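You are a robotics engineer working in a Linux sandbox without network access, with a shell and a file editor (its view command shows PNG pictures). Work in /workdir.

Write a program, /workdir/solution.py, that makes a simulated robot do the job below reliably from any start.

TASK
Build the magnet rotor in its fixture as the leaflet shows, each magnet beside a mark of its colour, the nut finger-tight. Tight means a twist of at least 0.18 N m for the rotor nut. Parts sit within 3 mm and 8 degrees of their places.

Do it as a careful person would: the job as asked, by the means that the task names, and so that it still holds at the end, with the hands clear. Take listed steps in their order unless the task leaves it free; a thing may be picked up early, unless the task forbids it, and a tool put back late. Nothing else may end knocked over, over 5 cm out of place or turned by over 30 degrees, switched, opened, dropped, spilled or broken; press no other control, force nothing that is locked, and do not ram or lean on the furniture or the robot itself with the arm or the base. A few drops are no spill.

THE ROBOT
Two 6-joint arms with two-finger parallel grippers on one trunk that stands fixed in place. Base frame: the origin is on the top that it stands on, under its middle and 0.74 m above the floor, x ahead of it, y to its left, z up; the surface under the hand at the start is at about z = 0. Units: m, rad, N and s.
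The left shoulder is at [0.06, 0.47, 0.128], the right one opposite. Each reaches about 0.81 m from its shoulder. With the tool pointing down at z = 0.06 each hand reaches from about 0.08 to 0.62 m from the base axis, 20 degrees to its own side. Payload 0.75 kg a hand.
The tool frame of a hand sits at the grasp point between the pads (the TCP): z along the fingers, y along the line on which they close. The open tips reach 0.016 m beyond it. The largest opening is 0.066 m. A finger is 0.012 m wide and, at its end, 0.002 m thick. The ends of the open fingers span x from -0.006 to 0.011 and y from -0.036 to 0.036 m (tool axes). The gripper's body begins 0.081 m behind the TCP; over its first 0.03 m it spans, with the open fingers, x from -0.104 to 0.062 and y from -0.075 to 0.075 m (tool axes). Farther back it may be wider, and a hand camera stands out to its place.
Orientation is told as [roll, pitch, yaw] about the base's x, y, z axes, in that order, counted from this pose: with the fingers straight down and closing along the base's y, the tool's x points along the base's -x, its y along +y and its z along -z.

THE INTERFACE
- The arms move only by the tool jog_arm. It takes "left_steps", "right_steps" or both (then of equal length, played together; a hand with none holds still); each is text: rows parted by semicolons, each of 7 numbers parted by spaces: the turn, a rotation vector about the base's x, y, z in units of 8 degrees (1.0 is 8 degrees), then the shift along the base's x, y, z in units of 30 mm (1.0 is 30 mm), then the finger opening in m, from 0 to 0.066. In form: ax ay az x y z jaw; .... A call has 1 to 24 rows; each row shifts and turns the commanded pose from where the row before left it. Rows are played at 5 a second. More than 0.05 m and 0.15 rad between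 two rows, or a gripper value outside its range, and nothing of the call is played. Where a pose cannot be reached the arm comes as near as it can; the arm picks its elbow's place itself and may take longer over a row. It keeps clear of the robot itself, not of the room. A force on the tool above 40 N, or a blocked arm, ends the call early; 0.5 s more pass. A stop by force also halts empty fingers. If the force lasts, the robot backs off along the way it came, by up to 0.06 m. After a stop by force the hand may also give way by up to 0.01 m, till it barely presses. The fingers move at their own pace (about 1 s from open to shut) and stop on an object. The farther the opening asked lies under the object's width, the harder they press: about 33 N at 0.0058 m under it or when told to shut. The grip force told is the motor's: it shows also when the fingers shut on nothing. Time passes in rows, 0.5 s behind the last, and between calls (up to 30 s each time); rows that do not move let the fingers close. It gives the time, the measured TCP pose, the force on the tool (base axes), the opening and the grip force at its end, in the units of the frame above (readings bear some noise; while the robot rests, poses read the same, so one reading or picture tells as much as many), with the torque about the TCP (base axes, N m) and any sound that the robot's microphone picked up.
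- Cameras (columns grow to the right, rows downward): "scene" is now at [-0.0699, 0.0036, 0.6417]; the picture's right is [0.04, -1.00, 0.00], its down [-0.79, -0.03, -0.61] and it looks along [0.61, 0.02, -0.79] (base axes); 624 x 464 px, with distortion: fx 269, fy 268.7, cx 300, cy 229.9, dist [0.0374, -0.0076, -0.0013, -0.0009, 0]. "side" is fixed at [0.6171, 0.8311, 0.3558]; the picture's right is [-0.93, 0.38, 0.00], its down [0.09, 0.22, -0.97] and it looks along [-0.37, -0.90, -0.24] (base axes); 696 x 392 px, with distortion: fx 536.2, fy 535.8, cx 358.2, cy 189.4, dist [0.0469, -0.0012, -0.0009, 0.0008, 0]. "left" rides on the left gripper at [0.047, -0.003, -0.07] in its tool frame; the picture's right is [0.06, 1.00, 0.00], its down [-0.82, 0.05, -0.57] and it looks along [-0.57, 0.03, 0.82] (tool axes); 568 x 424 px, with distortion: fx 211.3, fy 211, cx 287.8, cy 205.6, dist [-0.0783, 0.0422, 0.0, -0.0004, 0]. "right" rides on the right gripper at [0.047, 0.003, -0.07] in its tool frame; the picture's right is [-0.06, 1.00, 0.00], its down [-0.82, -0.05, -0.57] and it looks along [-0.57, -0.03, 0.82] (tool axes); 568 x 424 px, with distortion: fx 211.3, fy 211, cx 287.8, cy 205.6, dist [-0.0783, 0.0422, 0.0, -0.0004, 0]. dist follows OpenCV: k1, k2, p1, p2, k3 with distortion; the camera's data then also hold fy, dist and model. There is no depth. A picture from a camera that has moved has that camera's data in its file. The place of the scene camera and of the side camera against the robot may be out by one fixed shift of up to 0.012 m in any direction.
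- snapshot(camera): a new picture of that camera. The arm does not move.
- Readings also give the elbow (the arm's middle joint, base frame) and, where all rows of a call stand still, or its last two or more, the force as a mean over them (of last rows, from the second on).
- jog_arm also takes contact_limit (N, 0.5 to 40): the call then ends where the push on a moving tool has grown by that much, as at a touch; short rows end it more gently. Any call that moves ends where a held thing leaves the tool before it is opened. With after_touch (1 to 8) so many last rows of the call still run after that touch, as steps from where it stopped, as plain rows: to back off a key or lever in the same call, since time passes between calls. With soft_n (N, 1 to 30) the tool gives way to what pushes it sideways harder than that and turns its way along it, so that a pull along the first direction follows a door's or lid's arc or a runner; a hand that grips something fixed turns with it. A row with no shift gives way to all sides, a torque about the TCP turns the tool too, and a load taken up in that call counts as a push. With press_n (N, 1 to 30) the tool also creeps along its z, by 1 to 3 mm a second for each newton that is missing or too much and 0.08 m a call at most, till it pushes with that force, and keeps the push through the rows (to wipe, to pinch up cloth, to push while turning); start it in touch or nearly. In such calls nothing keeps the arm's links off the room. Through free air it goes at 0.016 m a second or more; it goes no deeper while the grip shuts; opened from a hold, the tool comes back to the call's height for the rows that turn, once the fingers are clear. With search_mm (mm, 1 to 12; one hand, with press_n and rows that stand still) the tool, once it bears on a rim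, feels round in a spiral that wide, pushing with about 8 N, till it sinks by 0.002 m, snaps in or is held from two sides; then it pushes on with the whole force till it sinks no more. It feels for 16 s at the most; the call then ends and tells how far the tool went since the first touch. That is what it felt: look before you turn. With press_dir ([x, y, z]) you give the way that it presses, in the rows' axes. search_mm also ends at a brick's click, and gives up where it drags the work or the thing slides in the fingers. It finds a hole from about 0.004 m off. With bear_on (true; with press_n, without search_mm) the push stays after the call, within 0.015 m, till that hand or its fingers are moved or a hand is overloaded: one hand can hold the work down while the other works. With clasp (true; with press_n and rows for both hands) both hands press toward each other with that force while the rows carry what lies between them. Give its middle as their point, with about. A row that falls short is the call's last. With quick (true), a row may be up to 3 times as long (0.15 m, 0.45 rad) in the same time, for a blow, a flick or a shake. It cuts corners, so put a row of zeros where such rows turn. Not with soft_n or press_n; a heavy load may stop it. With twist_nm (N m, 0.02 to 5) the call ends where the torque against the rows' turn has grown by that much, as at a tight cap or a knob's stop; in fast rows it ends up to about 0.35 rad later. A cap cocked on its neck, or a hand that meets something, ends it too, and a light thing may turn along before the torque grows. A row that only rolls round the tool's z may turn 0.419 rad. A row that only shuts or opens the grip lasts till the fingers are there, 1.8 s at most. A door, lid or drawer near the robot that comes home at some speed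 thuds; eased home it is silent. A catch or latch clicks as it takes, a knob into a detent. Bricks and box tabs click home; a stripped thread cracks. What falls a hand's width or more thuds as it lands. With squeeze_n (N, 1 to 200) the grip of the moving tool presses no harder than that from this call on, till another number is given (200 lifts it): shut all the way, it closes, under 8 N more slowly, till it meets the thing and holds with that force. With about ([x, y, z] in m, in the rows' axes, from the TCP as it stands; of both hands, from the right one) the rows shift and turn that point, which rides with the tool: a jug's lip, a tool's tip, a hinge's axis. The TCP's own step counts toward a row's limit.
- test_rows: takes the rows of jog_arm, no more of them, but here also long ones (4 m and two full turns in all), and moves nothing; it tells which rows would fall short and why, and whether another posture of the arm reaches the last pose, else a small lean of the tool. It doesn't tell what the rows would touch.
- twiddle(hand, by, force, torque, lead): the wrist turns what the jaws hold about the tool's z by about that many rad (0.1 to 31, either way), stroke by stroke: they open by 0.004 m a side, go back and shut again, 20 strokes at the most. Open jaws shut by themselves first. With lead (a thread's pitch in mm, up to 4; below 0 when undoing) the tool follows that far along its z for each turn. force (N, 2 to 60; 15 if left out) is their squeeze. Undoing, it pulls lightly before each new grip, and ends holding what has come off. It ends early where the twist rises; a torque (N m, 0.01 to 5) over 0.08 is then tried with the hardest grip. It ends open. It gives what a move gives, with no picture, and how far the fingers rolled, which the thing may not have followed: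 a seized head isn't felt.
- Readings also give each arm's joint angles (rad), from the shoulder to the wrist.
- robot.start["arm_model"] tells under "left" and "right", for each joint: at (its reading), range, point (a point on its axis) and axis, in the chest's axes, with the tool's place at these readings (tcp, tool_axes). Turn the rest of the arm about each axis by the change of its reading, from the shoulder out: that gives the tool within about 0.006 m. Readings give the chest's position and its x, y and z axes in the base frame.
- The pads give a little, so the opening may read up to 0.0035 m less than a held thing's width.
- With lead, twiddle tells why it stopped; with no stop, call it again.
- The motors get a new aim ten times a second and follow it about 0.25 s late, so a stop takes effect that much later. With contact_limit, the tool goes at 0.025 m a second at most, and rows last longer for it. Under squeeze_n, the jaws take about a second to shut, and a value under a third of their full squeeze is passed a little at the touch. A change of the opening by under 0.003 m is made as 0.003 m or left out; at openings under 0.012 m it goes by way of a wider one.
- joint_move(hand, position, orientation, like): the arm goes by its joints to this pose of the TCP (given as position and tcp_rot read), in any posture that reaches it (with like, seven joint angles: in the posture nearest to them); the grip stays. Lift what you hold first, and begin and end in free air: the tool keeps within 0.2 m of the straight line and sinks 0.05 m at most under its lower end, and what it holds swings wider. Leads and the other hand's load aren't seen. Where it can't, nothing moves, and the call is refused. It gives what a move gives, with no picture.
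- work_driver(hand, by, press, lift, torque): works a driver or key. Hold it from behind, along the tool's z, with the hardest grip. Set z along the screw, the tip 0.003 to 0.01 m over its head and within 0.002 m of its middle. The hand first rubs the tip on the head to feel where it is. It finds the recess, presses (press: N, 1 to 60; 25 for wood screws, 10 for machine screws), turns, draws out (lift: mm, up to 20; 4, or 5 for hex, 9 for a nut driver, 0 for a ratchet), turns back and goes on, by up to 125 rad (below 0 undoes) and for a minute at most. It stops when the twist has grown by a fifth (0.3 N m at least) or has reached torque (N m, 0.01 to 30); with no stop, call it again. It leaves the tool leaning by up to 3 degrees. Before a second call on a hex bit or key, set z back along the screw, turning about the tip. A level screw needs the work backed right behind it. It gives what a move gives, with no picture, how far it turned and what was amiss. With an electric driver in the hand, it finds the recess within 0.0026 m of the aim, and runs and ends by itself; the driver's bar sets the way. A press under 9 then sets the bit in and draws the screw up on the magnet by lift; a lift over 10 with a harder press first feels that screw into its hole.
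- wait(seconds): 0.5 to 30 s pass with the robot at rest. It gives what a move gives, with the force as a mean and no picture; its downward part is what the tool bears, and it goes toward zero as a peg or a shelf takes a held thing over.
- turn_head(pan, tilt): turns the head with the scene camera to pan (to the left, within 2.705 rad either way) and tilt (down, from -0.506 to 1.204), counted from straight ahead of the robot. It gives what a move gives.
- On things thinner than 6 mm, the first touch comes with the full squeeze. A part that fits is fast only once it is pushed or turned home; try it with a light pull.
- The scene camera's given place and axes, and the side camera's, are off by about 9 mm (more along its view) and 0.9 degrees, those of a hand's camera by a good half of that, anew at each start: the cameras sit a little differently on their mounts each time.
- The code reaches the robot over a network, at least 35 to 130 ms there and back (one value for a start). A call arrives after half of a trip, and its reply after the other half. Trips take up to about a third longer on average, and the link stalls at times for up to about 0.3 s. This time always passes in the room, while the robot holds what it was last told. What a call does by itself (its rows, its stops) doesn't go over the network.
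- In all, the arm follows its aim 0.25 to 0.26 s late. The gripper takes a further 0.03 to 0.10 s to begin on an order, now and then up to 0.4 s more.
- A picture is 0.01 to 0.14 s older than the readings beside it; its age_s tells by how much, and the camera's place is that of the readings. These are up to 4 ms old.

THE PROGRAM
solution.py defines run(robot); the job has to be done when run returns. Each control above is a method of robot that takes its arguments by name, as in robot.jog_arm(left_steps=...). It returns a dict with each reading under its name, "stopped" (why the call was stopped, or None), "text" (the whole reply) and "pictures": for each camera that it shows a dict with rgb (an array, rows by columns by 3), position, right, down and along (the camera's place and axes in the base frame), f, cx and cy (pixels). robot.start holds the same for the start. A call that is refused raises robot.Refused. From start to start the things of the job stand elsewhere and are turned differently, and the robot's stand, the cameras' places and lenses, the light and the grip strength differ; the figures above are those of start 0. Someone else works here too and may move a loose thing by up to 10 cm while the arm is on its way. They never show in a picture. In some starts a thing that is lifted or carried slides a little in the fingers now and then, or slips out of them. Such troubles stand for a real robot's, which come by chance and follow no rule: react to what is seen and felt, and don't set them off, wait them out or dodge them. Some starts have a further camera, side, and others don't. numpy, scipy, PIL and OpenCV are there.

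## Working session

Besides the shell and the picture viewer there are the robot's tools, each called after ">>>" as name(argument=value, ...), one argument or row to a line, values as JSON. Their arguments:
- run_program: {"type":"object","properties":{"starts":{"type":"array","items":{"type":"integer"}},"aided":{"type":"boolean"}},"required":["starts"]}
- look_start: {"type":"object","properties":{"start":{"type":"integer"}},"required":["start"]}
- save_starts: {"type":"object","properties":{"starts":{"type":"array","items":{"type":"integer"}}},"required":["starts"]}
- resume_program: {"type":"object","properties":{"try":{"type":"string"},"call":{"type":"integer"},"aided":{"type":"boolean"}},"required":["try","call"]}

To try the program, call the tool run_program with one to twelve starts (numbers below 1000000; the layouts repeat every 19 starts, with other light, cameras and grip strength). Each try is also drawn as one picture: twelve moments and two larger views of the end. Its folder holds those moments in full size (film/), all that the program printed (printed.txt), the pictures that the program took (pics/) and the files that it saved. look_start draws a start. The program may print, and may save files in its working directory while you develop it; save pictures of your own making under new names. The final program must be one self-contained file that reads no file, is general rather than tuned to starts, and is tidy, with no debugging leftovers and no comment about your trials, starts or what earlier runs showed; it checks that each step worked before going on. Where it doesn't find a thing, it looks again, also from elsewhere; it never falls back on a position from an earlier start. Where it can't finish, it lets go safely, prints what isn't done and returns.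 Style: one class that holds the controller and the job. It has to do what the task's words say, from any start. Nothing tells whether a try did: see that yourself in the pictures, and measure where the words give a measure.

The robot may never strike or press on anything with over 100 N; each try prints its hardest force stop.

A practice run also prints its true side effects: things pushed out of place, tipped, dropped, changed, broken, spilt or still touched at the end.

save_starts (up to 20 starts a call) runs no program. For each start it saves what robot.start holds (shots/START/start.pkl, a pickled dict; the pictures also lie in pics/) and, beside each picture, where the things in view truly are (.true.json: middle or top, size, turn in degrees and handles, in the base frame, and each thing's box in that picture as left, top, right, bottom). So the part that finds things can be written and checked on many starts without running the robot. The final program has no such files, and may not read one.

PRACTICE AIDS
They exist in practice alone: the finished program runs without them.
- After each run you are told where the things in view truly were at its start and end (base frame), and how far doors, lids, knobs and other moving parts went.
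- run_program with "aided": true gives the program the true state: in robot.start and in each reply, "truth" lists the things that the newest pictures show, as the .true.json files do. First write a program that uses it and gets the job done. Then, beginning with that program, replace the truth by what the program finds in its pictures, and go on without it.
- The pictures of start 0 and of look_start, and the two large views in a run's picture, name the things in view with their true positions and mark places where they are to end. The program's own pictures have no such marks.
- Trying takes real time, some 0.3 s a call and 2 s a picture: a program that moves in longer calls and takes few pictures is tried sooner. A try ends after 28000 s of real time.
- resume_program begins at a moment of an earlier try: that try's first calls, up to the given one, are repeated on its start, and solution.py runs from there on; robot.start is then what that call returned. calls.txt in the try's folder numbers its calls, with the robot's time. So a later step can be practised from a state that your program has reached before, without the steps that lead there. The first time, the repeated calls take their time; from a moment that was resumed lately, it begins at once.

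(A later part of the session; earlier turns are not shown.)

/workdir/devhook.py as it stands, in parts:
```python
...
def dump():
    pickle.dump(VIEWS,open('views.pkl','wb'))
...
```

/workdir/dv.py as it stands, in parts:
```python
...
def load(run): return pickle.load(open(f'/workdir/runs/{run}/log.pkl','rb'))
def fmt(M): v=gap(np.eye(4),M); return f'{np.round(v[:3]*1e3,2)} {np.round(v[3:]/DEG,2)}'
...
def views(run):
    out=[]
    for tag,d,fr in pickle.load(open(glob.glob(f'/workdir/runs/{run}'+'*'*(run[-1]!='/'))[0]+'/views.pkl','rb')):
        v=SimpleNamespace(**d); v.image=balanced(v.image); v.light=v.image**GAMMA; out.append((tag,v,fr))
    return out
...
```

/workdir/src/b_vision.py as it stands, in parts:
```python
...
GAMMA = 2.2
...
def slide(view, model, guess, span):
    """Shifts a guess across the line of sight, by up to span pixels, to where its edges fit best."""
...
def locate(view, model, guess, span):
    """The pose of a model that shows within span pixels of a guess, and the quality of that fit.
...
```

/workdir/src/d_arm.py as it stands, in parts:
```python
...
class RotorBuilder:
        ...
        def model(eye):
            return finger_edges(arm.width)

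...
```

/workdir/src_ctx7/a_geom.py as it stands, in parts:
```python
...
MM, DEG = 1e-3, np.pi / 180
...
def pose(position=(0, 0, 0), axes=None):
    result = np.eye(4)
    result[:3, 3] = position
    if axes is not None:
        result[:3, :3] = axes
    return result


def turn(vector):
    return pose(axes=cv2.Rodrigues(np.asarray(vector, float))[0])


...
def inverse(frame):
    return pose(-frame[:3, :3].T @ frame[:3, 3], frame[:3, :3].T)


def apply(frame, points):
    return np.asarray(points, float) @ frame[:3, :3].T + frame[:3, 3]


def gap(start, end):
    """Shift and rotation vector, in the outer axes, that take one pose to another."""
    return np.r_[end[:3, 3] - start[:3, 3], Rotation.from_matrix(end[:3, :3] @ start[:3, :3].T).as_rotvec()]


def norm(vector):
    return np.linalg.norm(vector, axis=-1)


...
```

View /workdir/v/a.png

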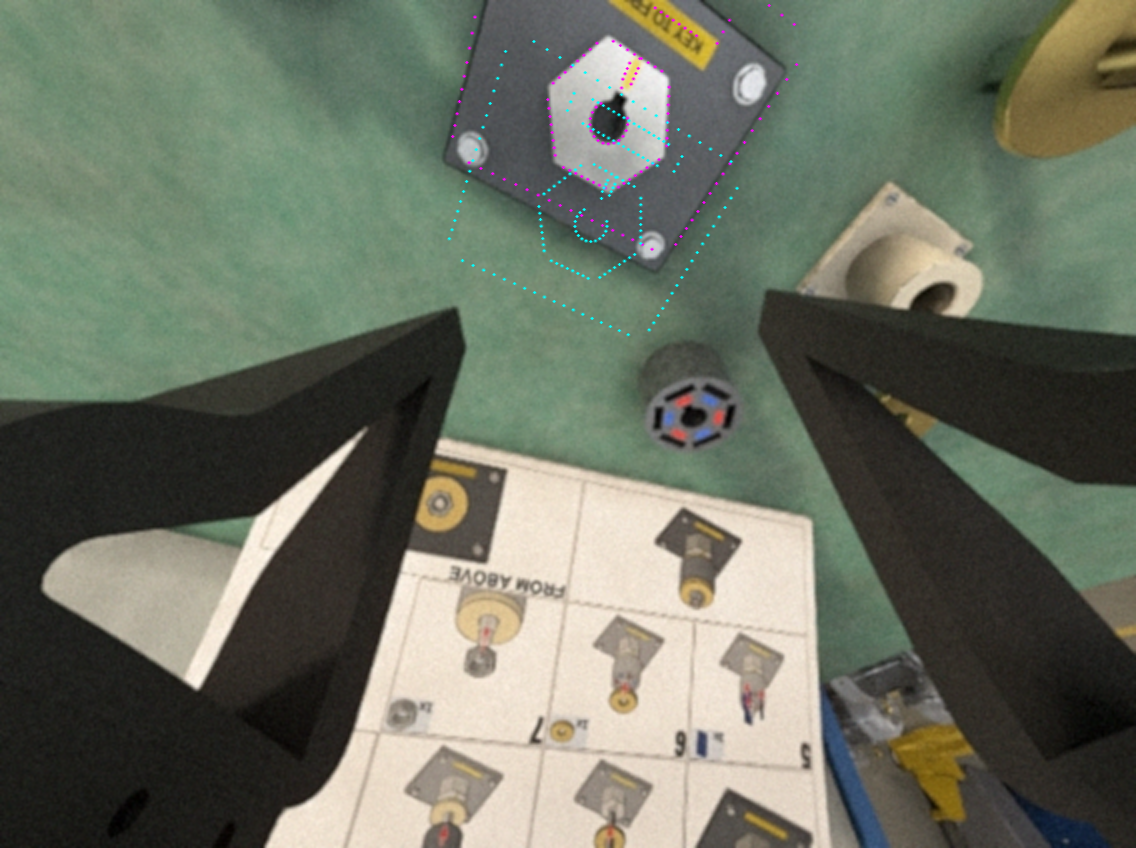

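```bash
cd /workdir && cp -r src src_ctx8 && grep -h "survey fixture" runs/03[2-9]_*/log.txt -m1 | cut -c1-60 | paste - <(for d in runs/03[2-9]_*; do grep -q "survey fixture" $d/log.txt && echo $d; done) ; grep -c TEXT runs/039_*/log.txt; grep -h TEXT runs/039_*/log.txt | cut -c1-260 | head; cat sm.sh; sh sm.sh 039; cat devhook.py
```

```text
10 survey fixture[ 206 -108] tray[ 172 -318] shaft[ 290 -204	runs/032_start19
9 survey fixture[150  48] tray[ 112 -164] shaft[168 196] cor	runs/032_start20
10 survey fixture[326 -24] tray[ 284 -230] shaft[448 172] co	runs/032_start23
9 survey fixture[224  50] tray[ 184 -160] shaft[266 404] cor	runs/032_start26
8 survey fixture[206 -44] tray[ 168 -250] shaft[ 176 -140] c	runs/032_start29
10 survey fixture[274 -54] tray[ 234 -266] shaft[456 144] co	runs/032_start30
754 survey fixture[224  50] tray[ 190 -157] stand[212 218] n	runs/034_start26
10 survey fixture[310  52] tray[ 266 -158] shaft[402 200] co	runs/035_start31
10 survey fixture[220  14] tray[ 184 -206] shaft[132 -68] co	runs/035_start32
9 survey fixture[270 106] tray[ 232 -108] shaft[348 342] cor	runs/035_start33
10 survey fixture[ 256 -102] tray[ 218 -316] shaft[162  38] 	runs/035_start35
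7 survey fixture[146 -42] tray[ 108 -246] shaft[216 238] cor	runs/035_start36
10 survey fixture[302  -4] tray[ 264 -216] shaft[144 -76] co	runs/035_start37
10 survey fixture[310  52] tray[ 266 -156] shaft[402 200] co	runs/037_start31
10 survey fixture[302  -4] tray[ 264 -216] shaft[144 -76] co	runs/037_start37
10 survey fixture[ 212 -106] tray[ 172 -314] shaft[ 294 -202	runs/037_start38
8 survey fixture[108  -2] tray[  66 -214] shaft[224 148] cor	runs/037_start40
10 survey fixture[238 116] tray[ 194 -102] shaft[302  26] co	runs/037_start41
9 survey fixture[378  30] tray[ 342 -180] shaft[448 166] cor	runs/037_start46
10 survey fixture[ 212 -106] tray[ 172 -314] shaft[ 294 -202	runs/039_start38
10 survey fixture[174  74] tray[ 136 -140] shaft[194 226] co	runs/039_start39
10 survey fixture[310 -58] tray[ 268 -268] shaft[428 136] co	runs/039_start42
10 survey fixture[202 -64] tray[ 168 -270] shaft[ 140 -112] 	runs/039_start43
10 survey fixture[268 112] tray[ 228 -104] shaft[354 352] co	runs/039_start52
9 survey fixture[114  52] tray[  78 -162] shaft[154 316] cor	runs/039_start53
8 survey fixture[292 -98] tray[ 252 -310] shaft[194  46] cor	runs/039_start54
7 survey fixture[152 -44] tray[ 116 -254] shaft[222 244] cor	runs/039_start55
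runs/039_start38/log.txt:1
runs/039_start39/log.txt:1
runs/039_start42/log.txt:2
runs/039_start43/log.txt:2
runs/039_start52/log.txt:1
runs/039_start53/log.txt:1
runs/039_start54/log.txt:0
runs/039_start55/log.txt:1
   TEXT 1086.0 stopped in row 16 (right hand): the torque grew by the amount asked; the commanded pose is now the measured one
   TEXT 987.9 stopped in row 20 (left hand): the torque grew by the amount asked; the commanded pose is now the measured one
   TEXT 169.9 stopped in row 6 (right hand): the held thing left the tool; the commanded pose is now the measured one
   TEXT 1196.1 stopped in row 16 (right hand): the torque grew by the amount asked; the commanded pose is now the measured one
   TEXT 680.2 stopped in row 5 (left hand): the held thing left the tool; the commanded pose is now the measured one
   TEXT 1028.4 stopped in row 14 (right hand): the torque grew by the amount asked; the commanded pose is now the measured one
   TEXT 1607.9 stopped in row 15 (left hand): the torque grew by the amount asked; the commanded pose is now the measured one
   TEXT 1083.1 stopped in row 9 (left hand): the torque grew by the amount asked; the commanded pose is now the measured one
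   TEXT 910.8 stopped in row 18 (right hand): the torque grew by the amount asked; the commanded pose is now the measured one
for d in runs/$1_*; do echo "## $d $(grep -c . $d/calls.txt) calls"; grep -E '^=====|^!!!!!|^[0-9]+ put_down|Error|^[0-9]+ sight_fitted' $d/log.txt | sed 's/===== //; s/ None//; s/^[0-9]* sight_fitted [a-z]* //; s/^[0-9]* put_down.*/put_down/; s/'"'"'fp2'"'"', '"'"'advance'"'"', //; s/, '"'"'g'"'"'//g; s/; the commanded pose is now the measured one//; s/ (the readings are from after the stop)//; s/, .glide., .play.//; s/ was stopped: stopped in//; s/ ([a-z]* hand)//' | tr -d "'" | tr '\n' ';' | sed 's/;h / h/g' | cut -c1-1500; echo; done
## runs/039_start38 877 calls
shaft [0] h-0.6;core [2];put_down h-0.9;red 1 [4] h2.0;red 3 [6] h0.0;red 5 [8];put_down h2.0;blue 0 [10] h0.0;blue 2 [12] h0.0;blue 4 [14] h2.0;ring [16];put_down h-1.9;nut [18] h9.5 h9.4 h7.9 h6.2 h5.2 h3.7 h2.2 h1.8 h1.0;

## runs/039_start39 795 calls
shaft [0] h0.1;core [2] h-2.0;red 1 [4];put_down h0.0;red 3 [6] h0.0;red 5 [8] h0.0;blue 0 [10] h-2.0;blue 2 [12] h0.0;blue 4 [14] h-2.0;ring [16] h-4.7;nut [18] h10.3 h8.7 h7.5 h5.9 h4.9 h4.1 h3.0 h1.5 h0.6;

## runs/039_start42 939 calls
shaft [0];put_down;!!!!! the right arm row 6: the held thing left the tool [mount, travel];shaft [1];shaft [2] h1.2;core [3];put_down h-0.6;red 1 [5] h2.0;red 3 [7] h2.0;red 5 [9] h2.0;blue 0 [11] h-2.0;blue 2 [13] h-2.0;blue 4 [15] h0.0;ring [17];!!!!! the ring is no longer where it was [fetch, pick_loose, close_in];ring [18];put_down;ring [19] h-1.9;nut [20] h9.7 h8.4 h7.6 h6.5 h5.0 h3.7 h2.1 h1.5 h2.6;

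## runs/039_start43 860 calls
shaft [0] h-1.1;core [2] h-1.5;red 1 [4] h2.0;red 3 [6] h2.0;red 5 [8] h2.0;blue 0 [10] h2.0;blue 2 [12] h0.0;blue 4 [14] h2.0;ring [16];!!!!! the left arm row 5: the held thing left the tool [mount, travel];ring [17];ring [18] h-3.2;nut [19] h10.6 h9.3 h7.8 h7.4 h5.4 h4.4 h2.8 h1.1 h2.2;

## runs/039_start52 1158 calls
shaft [0] h-1.1;core [2];!!!!! the core is no longer where it was [fetch, pick_loose, close_in];core [3];core [4] h-0.9;red 1 [5];put_down h2.0;red 3 [7];put_down h2.0;red 5 [9];put_down h2.0;blue 0 [11];put_down h-2.0;blue 2 [13];put_down h2.0;blue 4 [15];put_down h2.0;ring [17];!!!!! the ring is not where it seemed to be [fetch, pick_loose];ring [18];put_down;ring [19] h-3.0;nut [20];put_down;put_down h10.7 h9.1 h8.1 h6.8 h5.6 h4.2 h2.4 h2.0 h2.8;

## runs/039_start53 869 calls
shaft [0] h-0.9;core [2] h-1.0;red 1 [4] h2.0;red 3 [6] h2.0;red 5 [8] h2.0;blue 0 [10] h2.0;blue 2 [12] h-2.0;blue 4 [14] h0.0;ring [16] h-3.3;nut [18];!!!!! the nut is not where it seemed to be [fetch, pick_loose];nut [19];put_down h11.2 h10.2 h9.2 h8.6 h7.7 h6.9 h5.8 h5.2 h4.7 h3.1 h2.9 h1.6 h1.3;nut [20] h2.1;

## runs/039_start54 138 calls
shaft [0];!!!!! the right hand does not see the fixture [fetch, pick_loose, take_turn, sight_fixture];shaft [1];!!!!! the right hand does not see the fixture [fetch, pick_loose, take_turn, sight_fixture];shaft [2];!!!!! the right hand does not see the fixture [fetch, pick_loose, take_turn, sight_fixture];shaft [3];!!!!! the right hand does not see the fixture [fetch, pick_loose, take_turn, sight_fixture];shaft [4];!!!!! the right hand does not see the fixture [fetch, pick_loose, take_turn, sight_fixture];shaft [5];!!!!! the right hand does not see the fixture [fetch, pick_loose, take_turn, sight_fixture];shaft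 [6];!!!!! the right hand does not see the fixture [fetch, pick_loose, take_turn, sight_fixture];shaft [7];!!!!! the right hand does not see the fixture [fetch, pick_loose, take_turn, sight_fixture];shaft [8];!!!!! the right hand does not see the fixture [fetch, pick_loose, take_turn, sight_fixture];shaft [9];!!!!! the right hand does not see the fixture [fetch, pick_loose, take_turn, sight_fixture];shaft [10];!!!!! the right hand does not see the fixture [fetch, pick_loose, take_turn, sight_fixture];shaft [11];!!!!! the right hand does not see the fixture [fetch, pick_loose, take_turn, sight_fixture];

## runs/039_start55 722 calls
shaft [0] h-1.0;core [2] h-0.9;red 1 [4] h0.0;red 3 [6] h2.0;red 5 [8] h2.0;blue 0 [10] h0.0;blue 2 [12] h0.0;blue 4 [14] h0.0;ring [16] h-1.7;nut [18] h11.1 h9.8 h7.9 h7.2 h5.7 h4.8 h2.6 h0.9 h1.8;

import pickle,time
np.set_printoptions(suppress=True,linewidth=200)
def fmt(M): v=gap(np.eye(4),M); return f'{np.round(v[:3]*1e3,1)} {np.round(v[3:]/DEG,1)}'
LOG=open('log.txt','w')
def P(*a): print(*a,file=LOG,flush=True)
VIEWS=[]
def keep(tag,view,*frames):
    VIEWS.append((tag,{k:(v.astype(np.float16) if k=='image' else v) for k,v in vars(view).items() if k!='light'},frames))
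def dump():
    pickle.dump(VIEWS,open('views.pkl','wb'))
import traceback,zlib,base64
STATES=[]
def instrument(b):
    T0=time.time(); depth=[0]
    def wrap_(name,after):
        f=getattr(b,name)
        def g(*a,**k):
            r=f(*a,**k); t=after(r,*a,**k)
            if t: P(f'{b.last.get("time_s",0):.0f} {name} {t}')
            return r
        setattr(b,name,g)
    note=b.note; b.last={}; b.calls=0
    def n2(r):
        b.last=r; odd=[l for l in r.get('text','').split('\n') if l and not l.startswith(('time_s','left_','right_','chest','head')) and 'joints allow' not in l]
        if odd: P('   TEXT',r.get('time_s'),' | '.join(odd)[:400])
        return note(r)
    b.note=n2
    global fit,locate
    fit0=fit; loc0=locate
    def fit2(view,model,*a,**k):
        r=fit0(view,model,*a,**k); b.q=r[1]; b.fitted=(view,r[0]); return r
    def loc2(view,model,*a,**k):
        r=loc0(view,model,*a,**k); b.q=r[1]; b.fitted=(view,r[0]); return r
    fit=fit2; locate=loc2
    nm=lambda m: m.__name__ if hasattr(m,'__name__') else m.func.__name__+''.join(str(len(v) if isinstance(v,list) else v) for v in m.keywords.values())
    def s_after(r,arm,model,guess,*a,**k):
        keep(nm(model),b.view,b.fitted[1] if r is None else r,arm.joints.copy(),b.tool(arm)); return f'#{len(VIEWS)-1} {arm.side[0]} {nm(model)} q{b.q:.2f} '+('NONE '+fmt(b.fitted[1]) if r is None else fmt(inverse(guess)@r))
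    wrap_('sight',s_after)
    cl=b.check_load
    def cl2(arm,*a):
        h=arm.held; name=arm.load
        try: cl(arm,*a)
        finally: keep('held '+name,b.fitted[0],b.tool(arm)@arm.held,b.tool(arm)); P(f'{b.last["time_s"]:.0f} held #{len(VIEWS)-1} {name} q{fit0(b.fitted[0],PARTS[name].edges,b.tool(arm)@arm.held,[1e-4]*3+[1e-3]*3,(1.5,))[1]:.2f} w{arm.width*1e3:.1f}',fmt(inverse(h)@arm.held))
    b.check_load=cl2
    wrap_('calibrate_camera',lambda r,arm:f'{r} {fmt(arm.mount)}')
    wrap_('survey',lambda r,*a:' '.join(f'{k}{np.round(v[:2]*1e3).astype(int)}' for k,v in b.places.items()))
    wrap_('plan_pick',lambda r,name,*a,**k:f'{name} {r[0].side} direct={r[2]} lean {np.degrees(np.arccos(-r[1][2,2])):.0f}')
    wrap_('find_key',lambda r,*a:f'{np.degrees(heading(r[0][:3,0]))-90:.0f} {r[1]}')
    wrap_('travel',lambda r,arm,goal,*a,**k:(lambda m:f'miss {np.round(m*1e3,1)}' if norm(m)>.005 else None)(gap(goal,b.tool(arm))[:3]))
    lo=b.sink; gl=b.nudge
    def lo2(arm,seat,held,*a,**k):
        def at(): m=gap(seat,b.tool(arm)@held); return f'({m[0]*1e3:.1f},{m[1]*1e3:.1f},{m[2]*1e3:.1f}|{arm.force[2]:.0f})'
        L=[at()]
        def gl2(arm,held,*mv):
            gl(arm,held,*mv); L.append('~'*(len(mv)>1)+at())
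        b.nudge=gl2
        try: return lo(arm,seat,held,*a,**k)
        finally: b.nudge=gl; P(f'{b.last["time_s"]:.0f} sink {arm.load}',' '.join(L),f'F{norm(arm.force):.0f} e{arm.joints[2]:.2f}')
    b.sink=lo2
    le=b.learn_errors
    def le2(arm,*a,**k):
        e=arm.errors.copy(); r=le(arm,*a,**k)
        if np.abs(arm.errors-e)[:6].max()>.8*DEG: P('   jump',np.round((arm.errors-e)[:6]/DEG,1),'now',np.round(arm.errors[:6]/DEG,1),np.round(arm.errors[12:14]*1e3))
        return r
    b.learn_errors=le2
    wrap_('sight_fitted',lambda r,arm,name,slot:f'{name} h '+('NONE' if r[0] is None else f'{r[1]*1e3:.1f}'))
    wrap_('put_down',lambda r,arm,slot:str({k:np.round(v[:2]*1e3) for k,v in b.places.items() if k not in('fixture','tray','stand')}))
    wrap_('roll',lambda r,arm,angle,**k:f'{angle/DEG:.0f} {r} j{arm.joints[5]:.2f} w{arm.width*1e3:.1f} M{arm.twist} F{arm.force}' if angle>-.1 else None)
    fp=b.advance
    class Proxy:
        def __init__(s,r): s.r=r
        def __getattr__(s,k):
            f=getattr(s.r,k)
            if not callable(f) or k=='Refused': return f
            def g(*a,**kw): b.calls+=1; return f(*a,**kw)
            return g
    b.robot=Proxy(b.robot)
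    def fp2(*a):
        st={k:v for k,v in vars(b).items() if not callable(v) and k not in('robot','view','fitted','last','leaflet')}
        STATES.append((b.calls,a,zlib.compress(pickle.dumps((st,b.leaflet.astype(np.float16)))))); pickle.dump(STATES,open('states.pkl','wb'))
        P('=====' if not b.post or b.mishap else '-----',*a,f'[{len(STATES)-1}]')
        try: return fp(*a)
        except Trouble as t: P('!!!!!',t,[f'{f.name}' for f in traceback.extract_tb(t.__traceback__)]); raise
    b.advance=fp2
def start_dev(robot):
    if 'STATE' in globals():
        b=RotorBuilder.__new__(RotorBuilder); b.robot=robot; st,leaf=pickle.loads(zlib.decompress(base64.b64decode(STATE)))
        vars(b).update(st); b.leaflet=leaf.astype(np.float32); [vars(a).setdefault('barred',[]) for a in b.arms]; n=b.calls; instrument(b); b.calls=n; b.last={'time_s':0}
        return b
    b=RotorBuilder(robot); instrument(b); return b
```

```bash
cd /workdir && cat > t41.py <<'E'
from dv import *
import os,re,sys
out=[]
for d in sorted(glob.glob('runs/03[2-9]_*')):
    if not os.path.exists(d+'/views.pkl'): continue
    L=[l for l in open(d+'/log.txt') if ' sight #' in l and 'rotor_edges' in l]
    V=None
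    for side in 'rl':
        l=[x for x in L if x.split()[3]==side]
        if not l: continue
        i=int(l[0].split()[2][1:]); 
        if V is None: V=views(os.path.basename(d)+'/')
        tag,v,fr=V[i]
        if abs(fr[2][2,3]-0.165)>0.01 or tag not in('rotor_edges0()',): continue
        out.append((d,side,v,fr[0])); print(d,l[0].strip())
        del v.light
pickle.dump(out,open('first.pkl','wb'))
E
python t41.py
```

```text
runs/032_start19 17 sight #0 r rotor_edges0() q0.96 [4.5 9.7 0. ] [-0.   0.   1.2]
runs/032_start20 18 sight #0 l rotor_edges0() q0.99 [ 7.4 -1.8  0.1] [ 0.  -0.  -0.8]
runs/032_start23 114 sight #18 r rotor_edges0() q0.98 [-10.8 -26.6   0.1] [ 0.  0. -0.]
runs/032_start23 20 sight #0 l rotor_edges0() q1.00 [ -9.7 -25.3   0.2] [ 0.  -0.   0.7]
runs/032_start26 17 sight #0 l rotor_edges0() q1.00 [-10.    1.3   0. ] [-0.  -0.  -1.4]
runs/032_start29 16 sight #0 r rotor_edges0() q1.00 [10.4 -8.2  0.4] [0.  0.  0.3]
runs/032_start30 20 sight #0 l rotor_edges0() q0.97 [-16.9   5.3   0.1] [-0. -0.  1.]
runs/035_start31 19 sight #0 l rotor_edges0() q0.95 [ 6.   1.8 -0. ] [-0.   0.  -1.9]
runs/035_start32 18 sight #0 r rotor_edges0() q0.99 [-21.9  -8.1   0.6] [ 0.  -0.  -1.2]
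runs/035_start33 17 sight #0 l rotor_edges0() q1.00 [-14.3  -9.2   0.2] [-0. -0. -0.]
runs/035_start35 17 sight #0 r rotor_edges0() q1.00 [12.9 -1.3  0.5] [ 0.   0.  -0.5]
runs/035_start36 16 sight #0 l rotor_edges0() q0.97 [16.1 -7.   0.1] [ 0.   0.  -0.2]
runs/035_start37 18 sight #0 r rotor_edges0() q0.73 [17.2  5.4  0.3] [-0.   0.   1.4]
runs/037_start31 19 sight #0 l rotor_edges0() q1.00 [ 3.5 -2.6  0.1] [ 0.  -0.  -1.8]
runs/037_start37 18 sight #0 r rotor_edges0() q0.97 [13.8  2.   0.1] [-0.   0.   1.4]
runs/037_start38 17 sight #0 r rotor_edges0() q1.00 [-3.5  6.9  0. ] [-0.  -0.   1.2]
runs/037_start40 16 sight #0 l rotor_edges0() q0.98 [2.8 1.2 0.1] [-0.  -0.  -0.9]
runs/037_start41 18 sight #0 l rotor_edges0() q1.00 [-23.7 -12.9   0.1] [ 0.  -0.  -0.2]
runs/037_start46 17 sight #0 l rotor_edges0() q1.00 [-18.9  23.4   0.2] [-0.  -0.  -1.6]
runs/039_start38 17 sight #0 r rotor_edges0() q1.00 [-4.   6.9  0. ] [-0.  -0.   1.2]
runs/039_start39 18 sight #0 l rotor_edges0() q1.00 [-14.3 -25.4   0.2] [ 0.  -0.  -0.5]
runs/039_start42 114 sight #19 r rotor_edges0() q0.99 [5.3 5.3 0.2] [-0.  0.  0.]
runs/039_start42 20 sight #0 l rotor_edges0() q1.00 [-0.2  4.7  0.1] [ 0.  -0.   0.1]
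runs/039_start43 18 sight #0 r rotor_edges0() q0.96 [ 6.4 13.1  0. ] [-0.   0.  -0.5]
runs/039_start52 18 sight #0 l rotor_edges0() q1.00 [-12.2 -17.    0.3] [ 0.  -0.   0.1]
runs/039_start53 17 sight #0 l rotor_edges0() q0.99 [1.1 0.4 0.3] [-0.   0.   0.1]
runs/039_start54 15 sight #0 r rotor_edges0() q0.66 NONE [ 245.  -110.4    9.4] [-1.5 14.9  1. ]
runs/039_start55 16 sight #0 l rotor_edges0() q1.00 [11.4 -5.6  0.1] [ 0.   0.  -0.2]
```

```bash
cd /workdir && cat > t42.py <<'E'
from dv import *
import sys,time
D=pickle.load(open('first.pkl','rb'))
rng=np.random.default_rng(1)
def old(v,g): return locate(v,fixture_edges,g,55)
def levelled(view,model,guess,span):
    slid=slide(view,model,guess,span)
    centre=apply(slid,model(apply(inverse(slid),view.pose[:3,3]))[:,:3].mean(0)); ray=centre-view.pose[:3,3]
    return pose(ray*(guess[2,3]-slid[2,3])/ray[2])@slid
def new(v,g):
    return locate(v,fixture_edges,levelled(v,fixture_edges,g,80),15)
def multi(v,g):
    best=g,0
    for off in [(0,0),(1,0),(-1,0),(0,1),(0,-1),(1,1),(1,-1),(-1,1),(-1,-1)]:
        r=locate(v,fixture_edges,pose([off[0]*.03,off[1]*.03,0])@g,25)
        if r[1]>best[1]: best=r
        if best[1]>.85: break
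    return best
res={k:[] for k in sys.argv[1:]}
for d,side,v,T in D:
    v.light=v.image**GAMMA
    if '54' in d:
        T,q=multi(v,pose([.25,-.11,0])); print('54:',fmt(T),q)
    for k in range(5):
        eye=v.pose[:3,3]
        g=pose(eye)@turn(rng.normal(0,2*DEG,3))@pose(-eye)@T
        g=pose(rng.normal(0,1,3)*[.018,.018,.004])@g
        for n in res:
            t=time.time(); s,q=globals()[n](v,g); e=gap(s,T)
            res[n].append((norm(e[:3])<.002 and norm(e[3:])<1*DEG,q,time.time()-t))
for n,r in res.items():
    r=np.array(r); print(n,r[:,0].mean(),r[:,2].mean(),np.sort(r[r[:,0]==0,1]).round(2))
E
python t42.py old new multi
```

```text
54: [ 252.34 -109.85    5.3 ] [-0.91  3.08 -1.56] 0.9933333333333333
old 0.9285714285714286 0.30835563455309184 [0.98 0.98 0.98 0.98 0.98 1.   1.   1.   1.   1.  ]
new 0.9285714285714286 0.6393797840390887 [0.98 0.98 0.98 0.98 0.98 1.   1.   1.   1.   1.  ]
multi 0.9285714285714286 0.3272181017058236 [0.98 0.98 0.98 0.98 0.98 1.   1.   1.   1.   1.  ]
```

```bash
cd /workdir && sed -i 's/\[.018,.018,.004\]/[.03,.03,.005]/; s/norm(e\[:3\])<.002 and norm(e\[3:\])<1\*DEG/q>.85/' t42.py && python t42.py old new multi
```

```text
54: [ 252.34 -109.85    5.3 ] [-0.91  3.08 -1.56] 0.9933333333333333
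old 0.8857142857142857 0.43373586790902274 [0.15 0.15 0.17 0.18 0.19 0.2  0.21 0.21 0.22 0.22 0.26 0.29 0.29 0.3  0.31 0.42]
new 0.9785714285714285 0.6373650210244315 [0.33 0.4  0.53]
multi 0.9428571428571428 1.0165950758116586 [0.23 0.26 0.27 0.29 0.31 0.31 0.34 0.4 ]
```

```bash
cd /workdir && sed -n 335,372p src/e_job.py; cat ed.py
```

```text
        return arm, direct and sure

    def pick_magnet(self, colour, slot):
        """Takes the next magnet of a colour from the tray. Returns the arm and whether it can mount the magnet."""
        pockets = self.pockets[colour]
        arm, held, direct = self.plan_pick(colour, self.places["tray"] + pockets[0], 0.0, slot, self.arms, ("tray",))
        self.take_turn(arm)
        tray = pose(self.places["tray"] + self.shift(arm))
        arm.jaw = OPEN
        self.travel(arm, self.hover(arm, tray @ pose(pockets[0]) @ inverse(held)))
        tray = self.sight(arm, tray_edges, tray, 30, doubts=(0.002, 0.7 * DEG))
        if tray is None:
            raise Trouble("the magnet tray does not show")
        self.places["tray"] = tray[:3, 3] * [1, 1, 0] - self.shift(arm)
        pocket = pockets.pop(0)
        where = self.close_in(arm, colour, at_height(upright(tray) @ pose(pocket), TRAY_TOP), held, TRAY_TOP)
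        pockets.append(pocket)  # a magnet that slips falls back into it
        self.grasp(arm, colour, where, held)
        return arm, direct

    def remember(self, arm, name, where):
        self.places[name], self.yaws[name] = where[:3, 3] * [1, 1, 0] - self.shift(arm), heading(where[:3, 0])

    def hover(self, arm, tool):
        return at_height(tool, self.highest(arm, tool, HOVER))

    def close_in(self, arm, name, where, held, level=0.0):
        """Brings the open fingers just over a standing part by sight. Returns the part's pose."""
        item = PARTS[name]
        above = 0.004 if name == "shaft" else item.height - item.tips + 0.006
        if name != "shaft":
            self.travel(arm, self.hover(arm, where @ inverse(held)))
        arm.jaw = approach_opening(item)
        self.settle(arm, pose((above + 0.01) * Z) @ where, held, pace=0.02)
        model = partial(item.edges, covered=POCKET * (level > 0)) if name in COLOURS else item.edges
        for last in (False, True):
            seen = self.sight(arm, model, where, 10, level=None if name in COLOURS else level, doubts=item.doubts)
            if seen is None or (name in COLOURS and not shows_magnet(self.view, seen, name)):
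M,S,D,J,H='src/c_models.py','src/c_search.py','src/d_arm.py','src/e_job.py','devhook.py'
B='src/b_vision.py'
def sub(f,a,b,n=1):
    s=open(f).read(); assert s.count(a)>=1,(f,a); assert n==0 or s.count(a)==n,(f,a,s.count(a)); open(f,'w').write(s.replace(a,b))
def cut(f,start,end,new):
    s=open(f).read(); i=s.index(start); j=s.index(end,i) if end else len(s); open(f,'w').write(s[:i]+new+s[j:])
```

```bash
cd /workdir && grep -B6 -A8 "not where it seemed" runs/039_start52/log.txt runs/039_start53/log.txt | cut -c1-230 | sed 's/runs.039_//'; grep -h "survey" runs/039_start52/log.txt | cut -c1-200;  grep -h "survey" runs/039_start53/log.txt | cut -c1-200
```

```text
start52/log.txt-1033 sight #137 l core_edges5 q0.97 [0.1 0.2 0.1] [ 0.1  0.1 -0.4]
start52/log.txt-1033 sight_fitted blue h 2.0
start52/log.txt-===== ring None [17]
start52/log.txt-1042 survey fixture[268 112] tray[229 -94] stand[262 284] ring[276 304] nut[354  10]
start52/log.txt-1042 plan_pick ring left direct=False lean 17
start52/log.txt-1052 sight #138 l ring_edges q0.32 NONE [249.9 276.5 -15.8] [-0.1 -0.   0. ]
start52/log.txt:!!!!! the ring is not where it seemed to be ['fp2', 'advance', 'fetch', 'pick_loose']
start52/log.txt-===== ring None [18]
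start52/log.txt-1061 survey fixture[268 112] tray[229 -94] stand[262 284] ring[360 132] nut[354   8]
start52/log.txt-1061 plan_pick ring left direct=True lean 0
start52/log.txt-1072 sight #139 l ring_edges q0.91 [-4.9  0.1 -0.4] [-0.3 -0.   0. ]
start52/log.txt-1072 plan_pick ring left direct=False lean 17
start52/log.txt-   jump [-0.   0.1  0.4  0.7  0.9  0.1] now [-0.3 -0.3  0.7  2.3  2.2 -0.8] [256.  97.]
start52/log.txt-1080 sight #140 l ring_edges q0.93 [-5.5  1.9  0.1] [-0.2 -2.1  0.2]
start52/log.txt-1082 sight #141 l ring_edges q0.91 [-2.7  1.2 -0.2] [-0.6 -1.8  0.2]
--
start53/log.txt-679 sight_fitted ring h -3.3
start53/log.txt-===== nut None [18]
start53/log.txt-689 survey fixture[114  52] tray[  80 -155] stand[ 98 220] nut[180  34]
start53/log.txt-689 plan_pick nut left direct=False lean 32
start53/log.txt-703 travel miss [-1.1  4.  -4.1]
start53/log.txt-703 sight #125 l nut_edges q0.42 NONE [181.5  29.8   4.3] [-0.1  2.5 -0. ]
start53/log.txt:!!!!! the nut is not where it seemed to be ['fp2', 'advance', 'fetch', 'pick_loose']
start53/log.txt-===== nut None [19]
start53/log.txt-719 survey fixture[114  52] tray[  80 -155] stand[ 98 220] nut[180  34]
start53/log.txt-719 plan_pick nut left direct=False lean 32
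start53/log.txt-733 sight #126 l nut_edges q0.71 [1.1 3.3 0.1] [-0.1  0.2  0. ]
start53/log.txt-733 plan_pick nut left direct=False lean 32
start53/log.txt-739 sight #127 l nut_edges q0.84 [-2.5  1.6 -1.3] [-0.1 -0.7 -0. ]
start53/log.txt-741 sight #128 l nut_edges q0.90 [-2.   0.3 -1.2] [-0.  -0.7 -0. ]
start53/log.txt-743 sink None (0.7,-0.5,15.1|2) (1.2,-0.4,13.4|3) (1.0,0.3,8.4|3) F4 e1.36
10 survey fixture[268 112] tray[ 228 -104] shaft[354 352] core[180 290] ring[358 132] nut[354   8] stand[262 284]
127 survey fixture[268 112] tray[ 228 -104] stand[262 284] core[180 290] ring[358 132] nut[354   8]
162 survey fixture[268 112] tray[ 228 -104] stand[262 284] core[130 324] ring[356 132] nut[354   8]
1042 survey fixture[268 112] tray[229 -94] stand[262 284] ring[276 304] nut[354  10]
1061 survey fixture[268 112] tray[229 -94] stand[262 284] ring[360 132] nut[354   8]
1127 survey fixture[268 112] tray[229 -94] stand[262 284] ring[408 118] nut[354   8]
1199 survey fixture[268 112] tray[229 -94] stand[262 284] nut[354   8]
1275 survey fixture[268 112] tray[229 -94] stand[262 284] nut[114  16]
1349 survey fixture[268 112] tray[229 -94] stand[262 284] nut[116  16]
9 survey fixture[114  52] tray[  78 -162] shaft[154 316] core[244 144] ring[262 348] nut[180  34] stand[ 98 220]
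120 survey fixture[114  52] tray[  78 -162] stand[ 98 220] core[244 142] ring[262 348] nut[180  34]
618 survey fixture[114  52] tray[  80 -155] stand[ 98 220] ring[262 348] nut[180  34]
689 survey fixture[114  52] tray[  80 -155] stand[ 98 220] nut[180  34]
719 survey fixture[114  52] tray[  80 -155] stand[ 98 220] nut[180  34]
789 survey fixture[114  52] tray[  80 -155] stand[ 98 220] nut[242  54]
```

```bash
cd /workdir && for f in runs/0[23]*_*/log.txt; do awk -v F=$f '/^=====|^-----/{step=$2" "$3} /^!!!!!/ && (/left the tool/||/slipped/){print F, step, $0}' $f; done | sed 's/runs\///; s/\/log.txt//; s/!!!!! //; s/was stopped: stopped in //; s/; the commanded pose is now the measured one//; s/the held thing left the tool/LEFT/; s/(the readings are from after the stop)//' | tr -d "'" | cut -c1-200; ls -d runs/0[23]*_* | wc -l
```

```text
023_start2 blue 2 the right arm row 6 (right hand): LEFT [fp2, fit_part, fetch, pick_magnet, take, glide, play]
023_start3 nut None the right arm row 7 (right hand): LEFT [fp2, fit_part, fetch, pick_loose, take, glide, play]
023_start4 core None the left arm row 6 (left hand): LEFT [fp2, fit_part, fetch, g, put_down, g, travel, glide, play]
023_start4 core None the left arm row 6 (left hand): LEFT [fp2, fit_part, fetch, g, put_down, g, travel, glide, play]
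030_start15 shaft None the left arm row 5 (left hand): LEFT [fp2, fit_part, mount, g, travel, glide, play]
030_start15 red 3 the right arm row 6 (right hand): LEFT [fp2, fit_part, fetch, pick_magnet, take, glide, play]
030_start15 nut None the left arm row 7 (left hand): LEFT [fp2, fit_part, fetch, pick_loose, take, glide, play]
030_start15 nut None the left arm row 7 (left hand): LEFT [fp2, fit_part, fetch, pick_loose, take, glide, play]
032_start19 core None the left arm row 6 (left hand): LEFT [fp2, advance, fetch, g, put_down, settle, glide, play]
035_start31 red 5 the right arm row 6 (right hand): LEFT [fp2, advance, fetch, glide, play]
035_start33 red 1 the right arm row 5 (right hand): LEFT [fp2, advance, fetch, glide, play]
035_start37 blue 4 the right arm row 3 (right hand): LEFT [fp2, advance, fetch, glide, play]
035_start37 nut None the right arm row 4 (right hand): LEFT [fp2, advance, mount, glide, play]
035_start37 nut None the right arm row 2 (right hand): LEFT [fp2, advance, regrip, grasp, grip, play]
035_start37 nut None the right arm row 2 (right hand): LEFT [fp2, advance, free_hands, let_go, ease, nudge, play]
035_start37 nut None the right arm row 2 (right hand): LEFT [fp2, advance, regrip, grasp, grip, play]
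039_start42 shaft None the right arm row 6 (right hand): LEFT [fp2, advance, mount, g, travel, glide, play]
039_start43 ring None the left arm row 5 (left hand): LEFT [fp2, advance, mount, g, travel, glide, play]
64
```

```bash
cd /workdir && grep -B7 -A12 "left the tool \[\|left the tool;.*\['" runs/039_start42/log.txt runs/039_start43/log.txt runs/030_start15/log.txt | cut -c1-200 | sed 's/runs.03._//; s/\/log.txt//' | head -90
```

```text
start42-150 plan_pick shaft right direct=True lean 0
start42-161 sight #34 r shaft_edges q0.88 [ 0.7 -0.2  0.8] [0. 0. 0.]
start42-162 sight #35 r shaft_edges q0.90 [-0.1  0.3  0.1] [ 0. -0. -0.]
start42-162 sink None (0.8,1.6,4.8|5) F6 e1.30
start42-164 sink None (0.8,1.6,4.8|5) (0.3,0.6,2.2|4) (0.2,-0.3,-0.4|4) F6 e1.32
start42-168 held #36 shaft q0.87 w15.4 [-0.2  0.   0.3] [ 0.3  0.1 12. ]
start42-   TEXT 169.9 stopped in row 6 (right hand): the held thing left the tool; the commanded pose is now the measured one
start42:!!!!! the right arm was stopped: stopped in row 6 (right hand): the held thing left the tool; the commanded pose is now the measured one ['fp2', 'advance', 'mount', 'g', 'trav
start42-===== shaft None [1]
start42-187 survey fixture[310 -58] tray[ 268 -268] stand[298 116] shaft[172  -6] core[308 254] ring[408 -26] nut[ 372 -244]
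start42-187 plan_pick shaft right direct=True lean 0
start42-195 sight #37 r shaft_edges q0.88 [ 7.8  1.4 -0.2] [ 0.  0. -0.]
start42-200 sight #38 r shaft_edges q0.93 [-1.7  0.7  0.8] [-0. -0.  0.]
start42-202 sight #39 r shaft_edges q0.92 [-0.  -0.3 -0.3] [ 0. -0. -0.]
start42-204 sight #40 r shaft_edges q0.89 [0.4 0.4 0.2] [0.  0.1 0.1]
start42-206 sight #41 r shaft_edges q0.93 [ 0.1 -0.1 -0.2] [-0.  -0.1  0. ]
start42-208 sight #42 r shaft_edges q0.89 [-0.2  0.5  0.3] [-0.1 -0.  -0. ]
start42-210 sight #43 r shaft_edges q0.90 [ 0.1  0.8 -0.2] [-0.   0.1  0. ]
start42-212 sight #44 r shaft_edges q0.94 [-0.4 -0.   0.3] [-0.  0. -0.]
start42-214 sight #45 r shaft_edges q0.89 [-0.2  0.1  0.1] [-0.  0.  0.]
--
start43-661 plan_pick ring left direct=True lean 0
start43-667 sight #136 l ring_edges q0.88 [-1.1  0.8 -1.6] [-0.7 -0.7  0.1]
start43-668 sight #137 l ring_edges q0.82 [-0.2  0.5 -1.8] [-0.7 -0.9  0.1]
start43-671 sink None (-1.2,-1.2,13.5|4) (0.3,-2.0,10.4|3) (0.4,-1.8,7.4|5) F5 e2.52
start43-675 sink None (0.4,-1.8,7.4|5) (0.9,0.2,5.9|5) (1.1,-0.1,3.6|4) (0.3,0.3,2.2|4) (0.4,0.3,0.2|5) F5 e2.54
start43-678 held #138 ring q0.85 w55.0 [ 1.  -1.8 -0.3] [ -0.8  -0.9 -60.1]
start43-   TEXT 680.2 stopped in row 5 (left hand): the held thing left the tool; the commanded pose is now the measured one
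start43:!!!!! the left arm was stopped: stopped in row 5 (left hand): the held thing left the tool; the commanded pose is now the measured one ['fp2', 'advance', 'mount', 'g', 'travel
start43-===== ring None [17]
start43-696 survey fixture[202 -64] tray[ 169 -273] stand[186 114] ring[174 280] nut[ 296 -106]
start43-696 plan_pick ring left direct=True lean 0
start43-704 sight #139 l ring_edges q0.97 [  6.5 -11.7   0.8] [0.9 0.3 0. ]
start43-704 plan_pick ring left direct=True lean 0
start43-708 sight #140 l ring_edges q0.90 [ 0.2  0.4 -1.4] [-0.4 -0.7  0.1]
start43-710 sight #141 l ring_edges q0.81 [-0.1  0.1 -0.5] [-0.6 -0.9  0.1]
start43-712 sink None (-0.7,-1.4,12.4|4) (0.2,-1.8,9.0|4) (0.5,-0.8,6.1|5) F5 e2.50
start43-716 sink None (0.5,-0.8,6.1|5) (0.5,-0.5,4.1|4) (0.2,-0.3,3.1|5) (-0.3,0.1,1.1|4) (0.0,-0.0,-0.7|5) F5 e2.51
start43-720 held #142 ring q0.81 w55.0 [ 0.4 -0.7 -0.4] [ -1.   -1.4 -60. ]
start43-730 held #143 ring q0.57 w55.0 [0.  0.  0.5] [-0.   1.9 -0. ]
start43-730 sight #144 l rotor_edges8() q0.96 [ 0.1 -0.1  0. ] [-0.  0. -0.]
--
start15-48 find_key -50 True
start15-48 plan_pick shaft left direct=True lean 0
start15-58 sight #12 l shaft_edges q0.88 [ 1.8  1.4 -0.8] [-0.  0.  0.]
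start15-60 sight #13 l shaft_edges q0.85 [-0.3  0.  -0. ] [-0. -0. -0.]
start15-60 sink None (0.3,-0.0,2.8|5) F5 e2.51
start15-62 sink None (0.3,-0.0,2.8|5) (0.8,0.4,1.0|5) (0.7,0.2,-1.0|6) F6 e2.52
start15-66 held #14 shaft q0.91 w15.3 [ 0.4 -0.2  0.1] [ 0.2 -0.  -0. ]
start15:!!!!! the left arm was stopped: stopped in row 5 (left hand): the held thing left the tool; the commanded pose is now the measured one ['fp2', 'fit_part', 'mount', 'g', 'trave
start15-===== shaft None [1]
start15-77 survey fixture[122  30] tray[  86 -184] stand[106 202] shaft[164 292] core[252 118] ring[270 322] nut[188  12]
start15-77 plan_pick shaft left direct=True lean 0
start15-84 sight #15 l shaft_edges q0.88 [-0.8  1.5  0.6] [ 0.1 -0.   0. ]
start15-89 sight #16 l shaft_edges q0.90 [-0.7  0.7 -0.8] [-0.1  0.  -0. ]
start15-91 sight #17 l shaft_edges q0.92 [0.7 0.  0.1] [-0. -0.  0.]
start15-93 sight #18 l shaft_edges q0.94 [ 0.6 -0.8 -0.1] [ 0.   0.2 -0.1]
start15-95 sight #19 l shaft_edges q0.92 [-0.2 -0.2  0.7] [ 0.1 -0.   0. ]
start15-97 sight #20 l shaft_edges q0.94 [ 0.3 -1.3 -0.2] [-0.   0.1 -0.1]
start15-99 sight #21 l shaft_edges q0.92 [-0.3 -0.1  0.2] [-0.  0.  0.]
start15-101 sight #22 l shaft_edges q0.89 [-0.3  0.2  0.3] [-0.  0. -0.]
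start15-103 sight #23 l shaft_edges q0.87 [-0.6 -0.4 -0.5] [ 0.1 -0.1 -0. ]
--
start15-321 plan_pick red right direct=True lean 0
start15-331 travel miss [1.4 1.4 4.8]
start15-331 sight #65 r tray_edges q1.00 [ 3.4  4.3 -0.1] [0.  0.4 0. ]
start15-337 sight #66 r magnet_edgesred0.016 q0.88 [-4.8 -0.2 -5.7] [-0.6 -0.3 -0.5]
start15-339 sight #67 r magnet_edgesred0.016 q0.81 [-5.1 -1.  -9.1] [-1.4 -0.1 -0.1]
start15-341 sink None (0.2,-0.6,15.7|5) (0.2,-0.5,11.7|4) (0.2,-0.3,7.6|5) F5 e2.16
start15-346 sink None (0.2,-0.3,7.6|5) (-0.0,0.0,5.9|5) (-0.1,0.0,4.4|4) (-0.1,0.6,2.8|5) (-0.3,-0.4,1.1|4) (0.0,0.2,-1.5|5) F5 e2.17
start15:!!!!! the right arm was stopped: stopped in row 6 (right hand): the held thing left the tool; the commanded pose is now the measured one ['fp2', 'fit_part', 'fetch', 'pick_mag
start15-===== red 3 [5]
start15-354 plan_pick red right direct=True lean 0
start15-357 sight #68 r tray_edges q1.00 [0.8 0.1 0.2] [-0.2  0.2 -0. ]
start15-360 sight #69 r magnet_edgesred0.016 q0.88 [-4.2  0.1 -4. ] [-0.5 -0.1  0.4]
start15-362 sight #70 r magnet_edgesred0.016 q0.81 [-1.6 -0.9 -2.6] [-2.  -0.3  0.6]
start15-364 sink None (0.0,-1.0,15.5|4) (0.2,-0.9,11.4|4) (0.1,-0.7,7.2|4) F5 e2.15
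start15-368 sink None (0.1,-0.7,7.2|4) (-0.1,0.7,5.4|4) (0.1,-0.3,3.7|4) (-0.2,0.1,2.1|4) (0.1,0.2,0.2|5) F5 e2.16
start15-371 held #71 red q0.94 w3.9 [0.2 0.1 0.2] [ 0.4  0.1 -0.1]
start15-384 travel miss [ 3.6 -3.2 -1.4]
start15-388 held #72 red q0.81 w3.9 [5.9 0.1 0.3] [ 0.  -8.6 -0.1]
start15-388 sight #73 r core_edges1 q0.18 NONE [118.2  39.6  57.2] [-1.1  0.2 -1.8]
start15-388 sight #74 r core_edges1 q0.98 [-19.5  18.3   0.2] [-0.1 -0.   0.2]
--
start15-969 plan_pick nut left direct=True lean 0
start15-977 sight #186 l nut_edges q0.60 [-0.5  4.7  0.1] [ 0.3 -0.9  0. ]
start15-977 plan_pick nut left direct=True lean 0
start15-982 sight #187 l nut_edges q0.76 [-2.1 -1.  -0.8] [ 0.  -0.3  0. ]
start15-984 sight #188 l nut_edges q0.74 [ 0.1 -0.3 -0.6] [0.4 0.1 0. ]
start15-986 sink None (1.3,-1.1,14.8|5) (0.1,-0.9,11.7|4) (-0.4,-0.9,7.6|6) F6 e1.56
```

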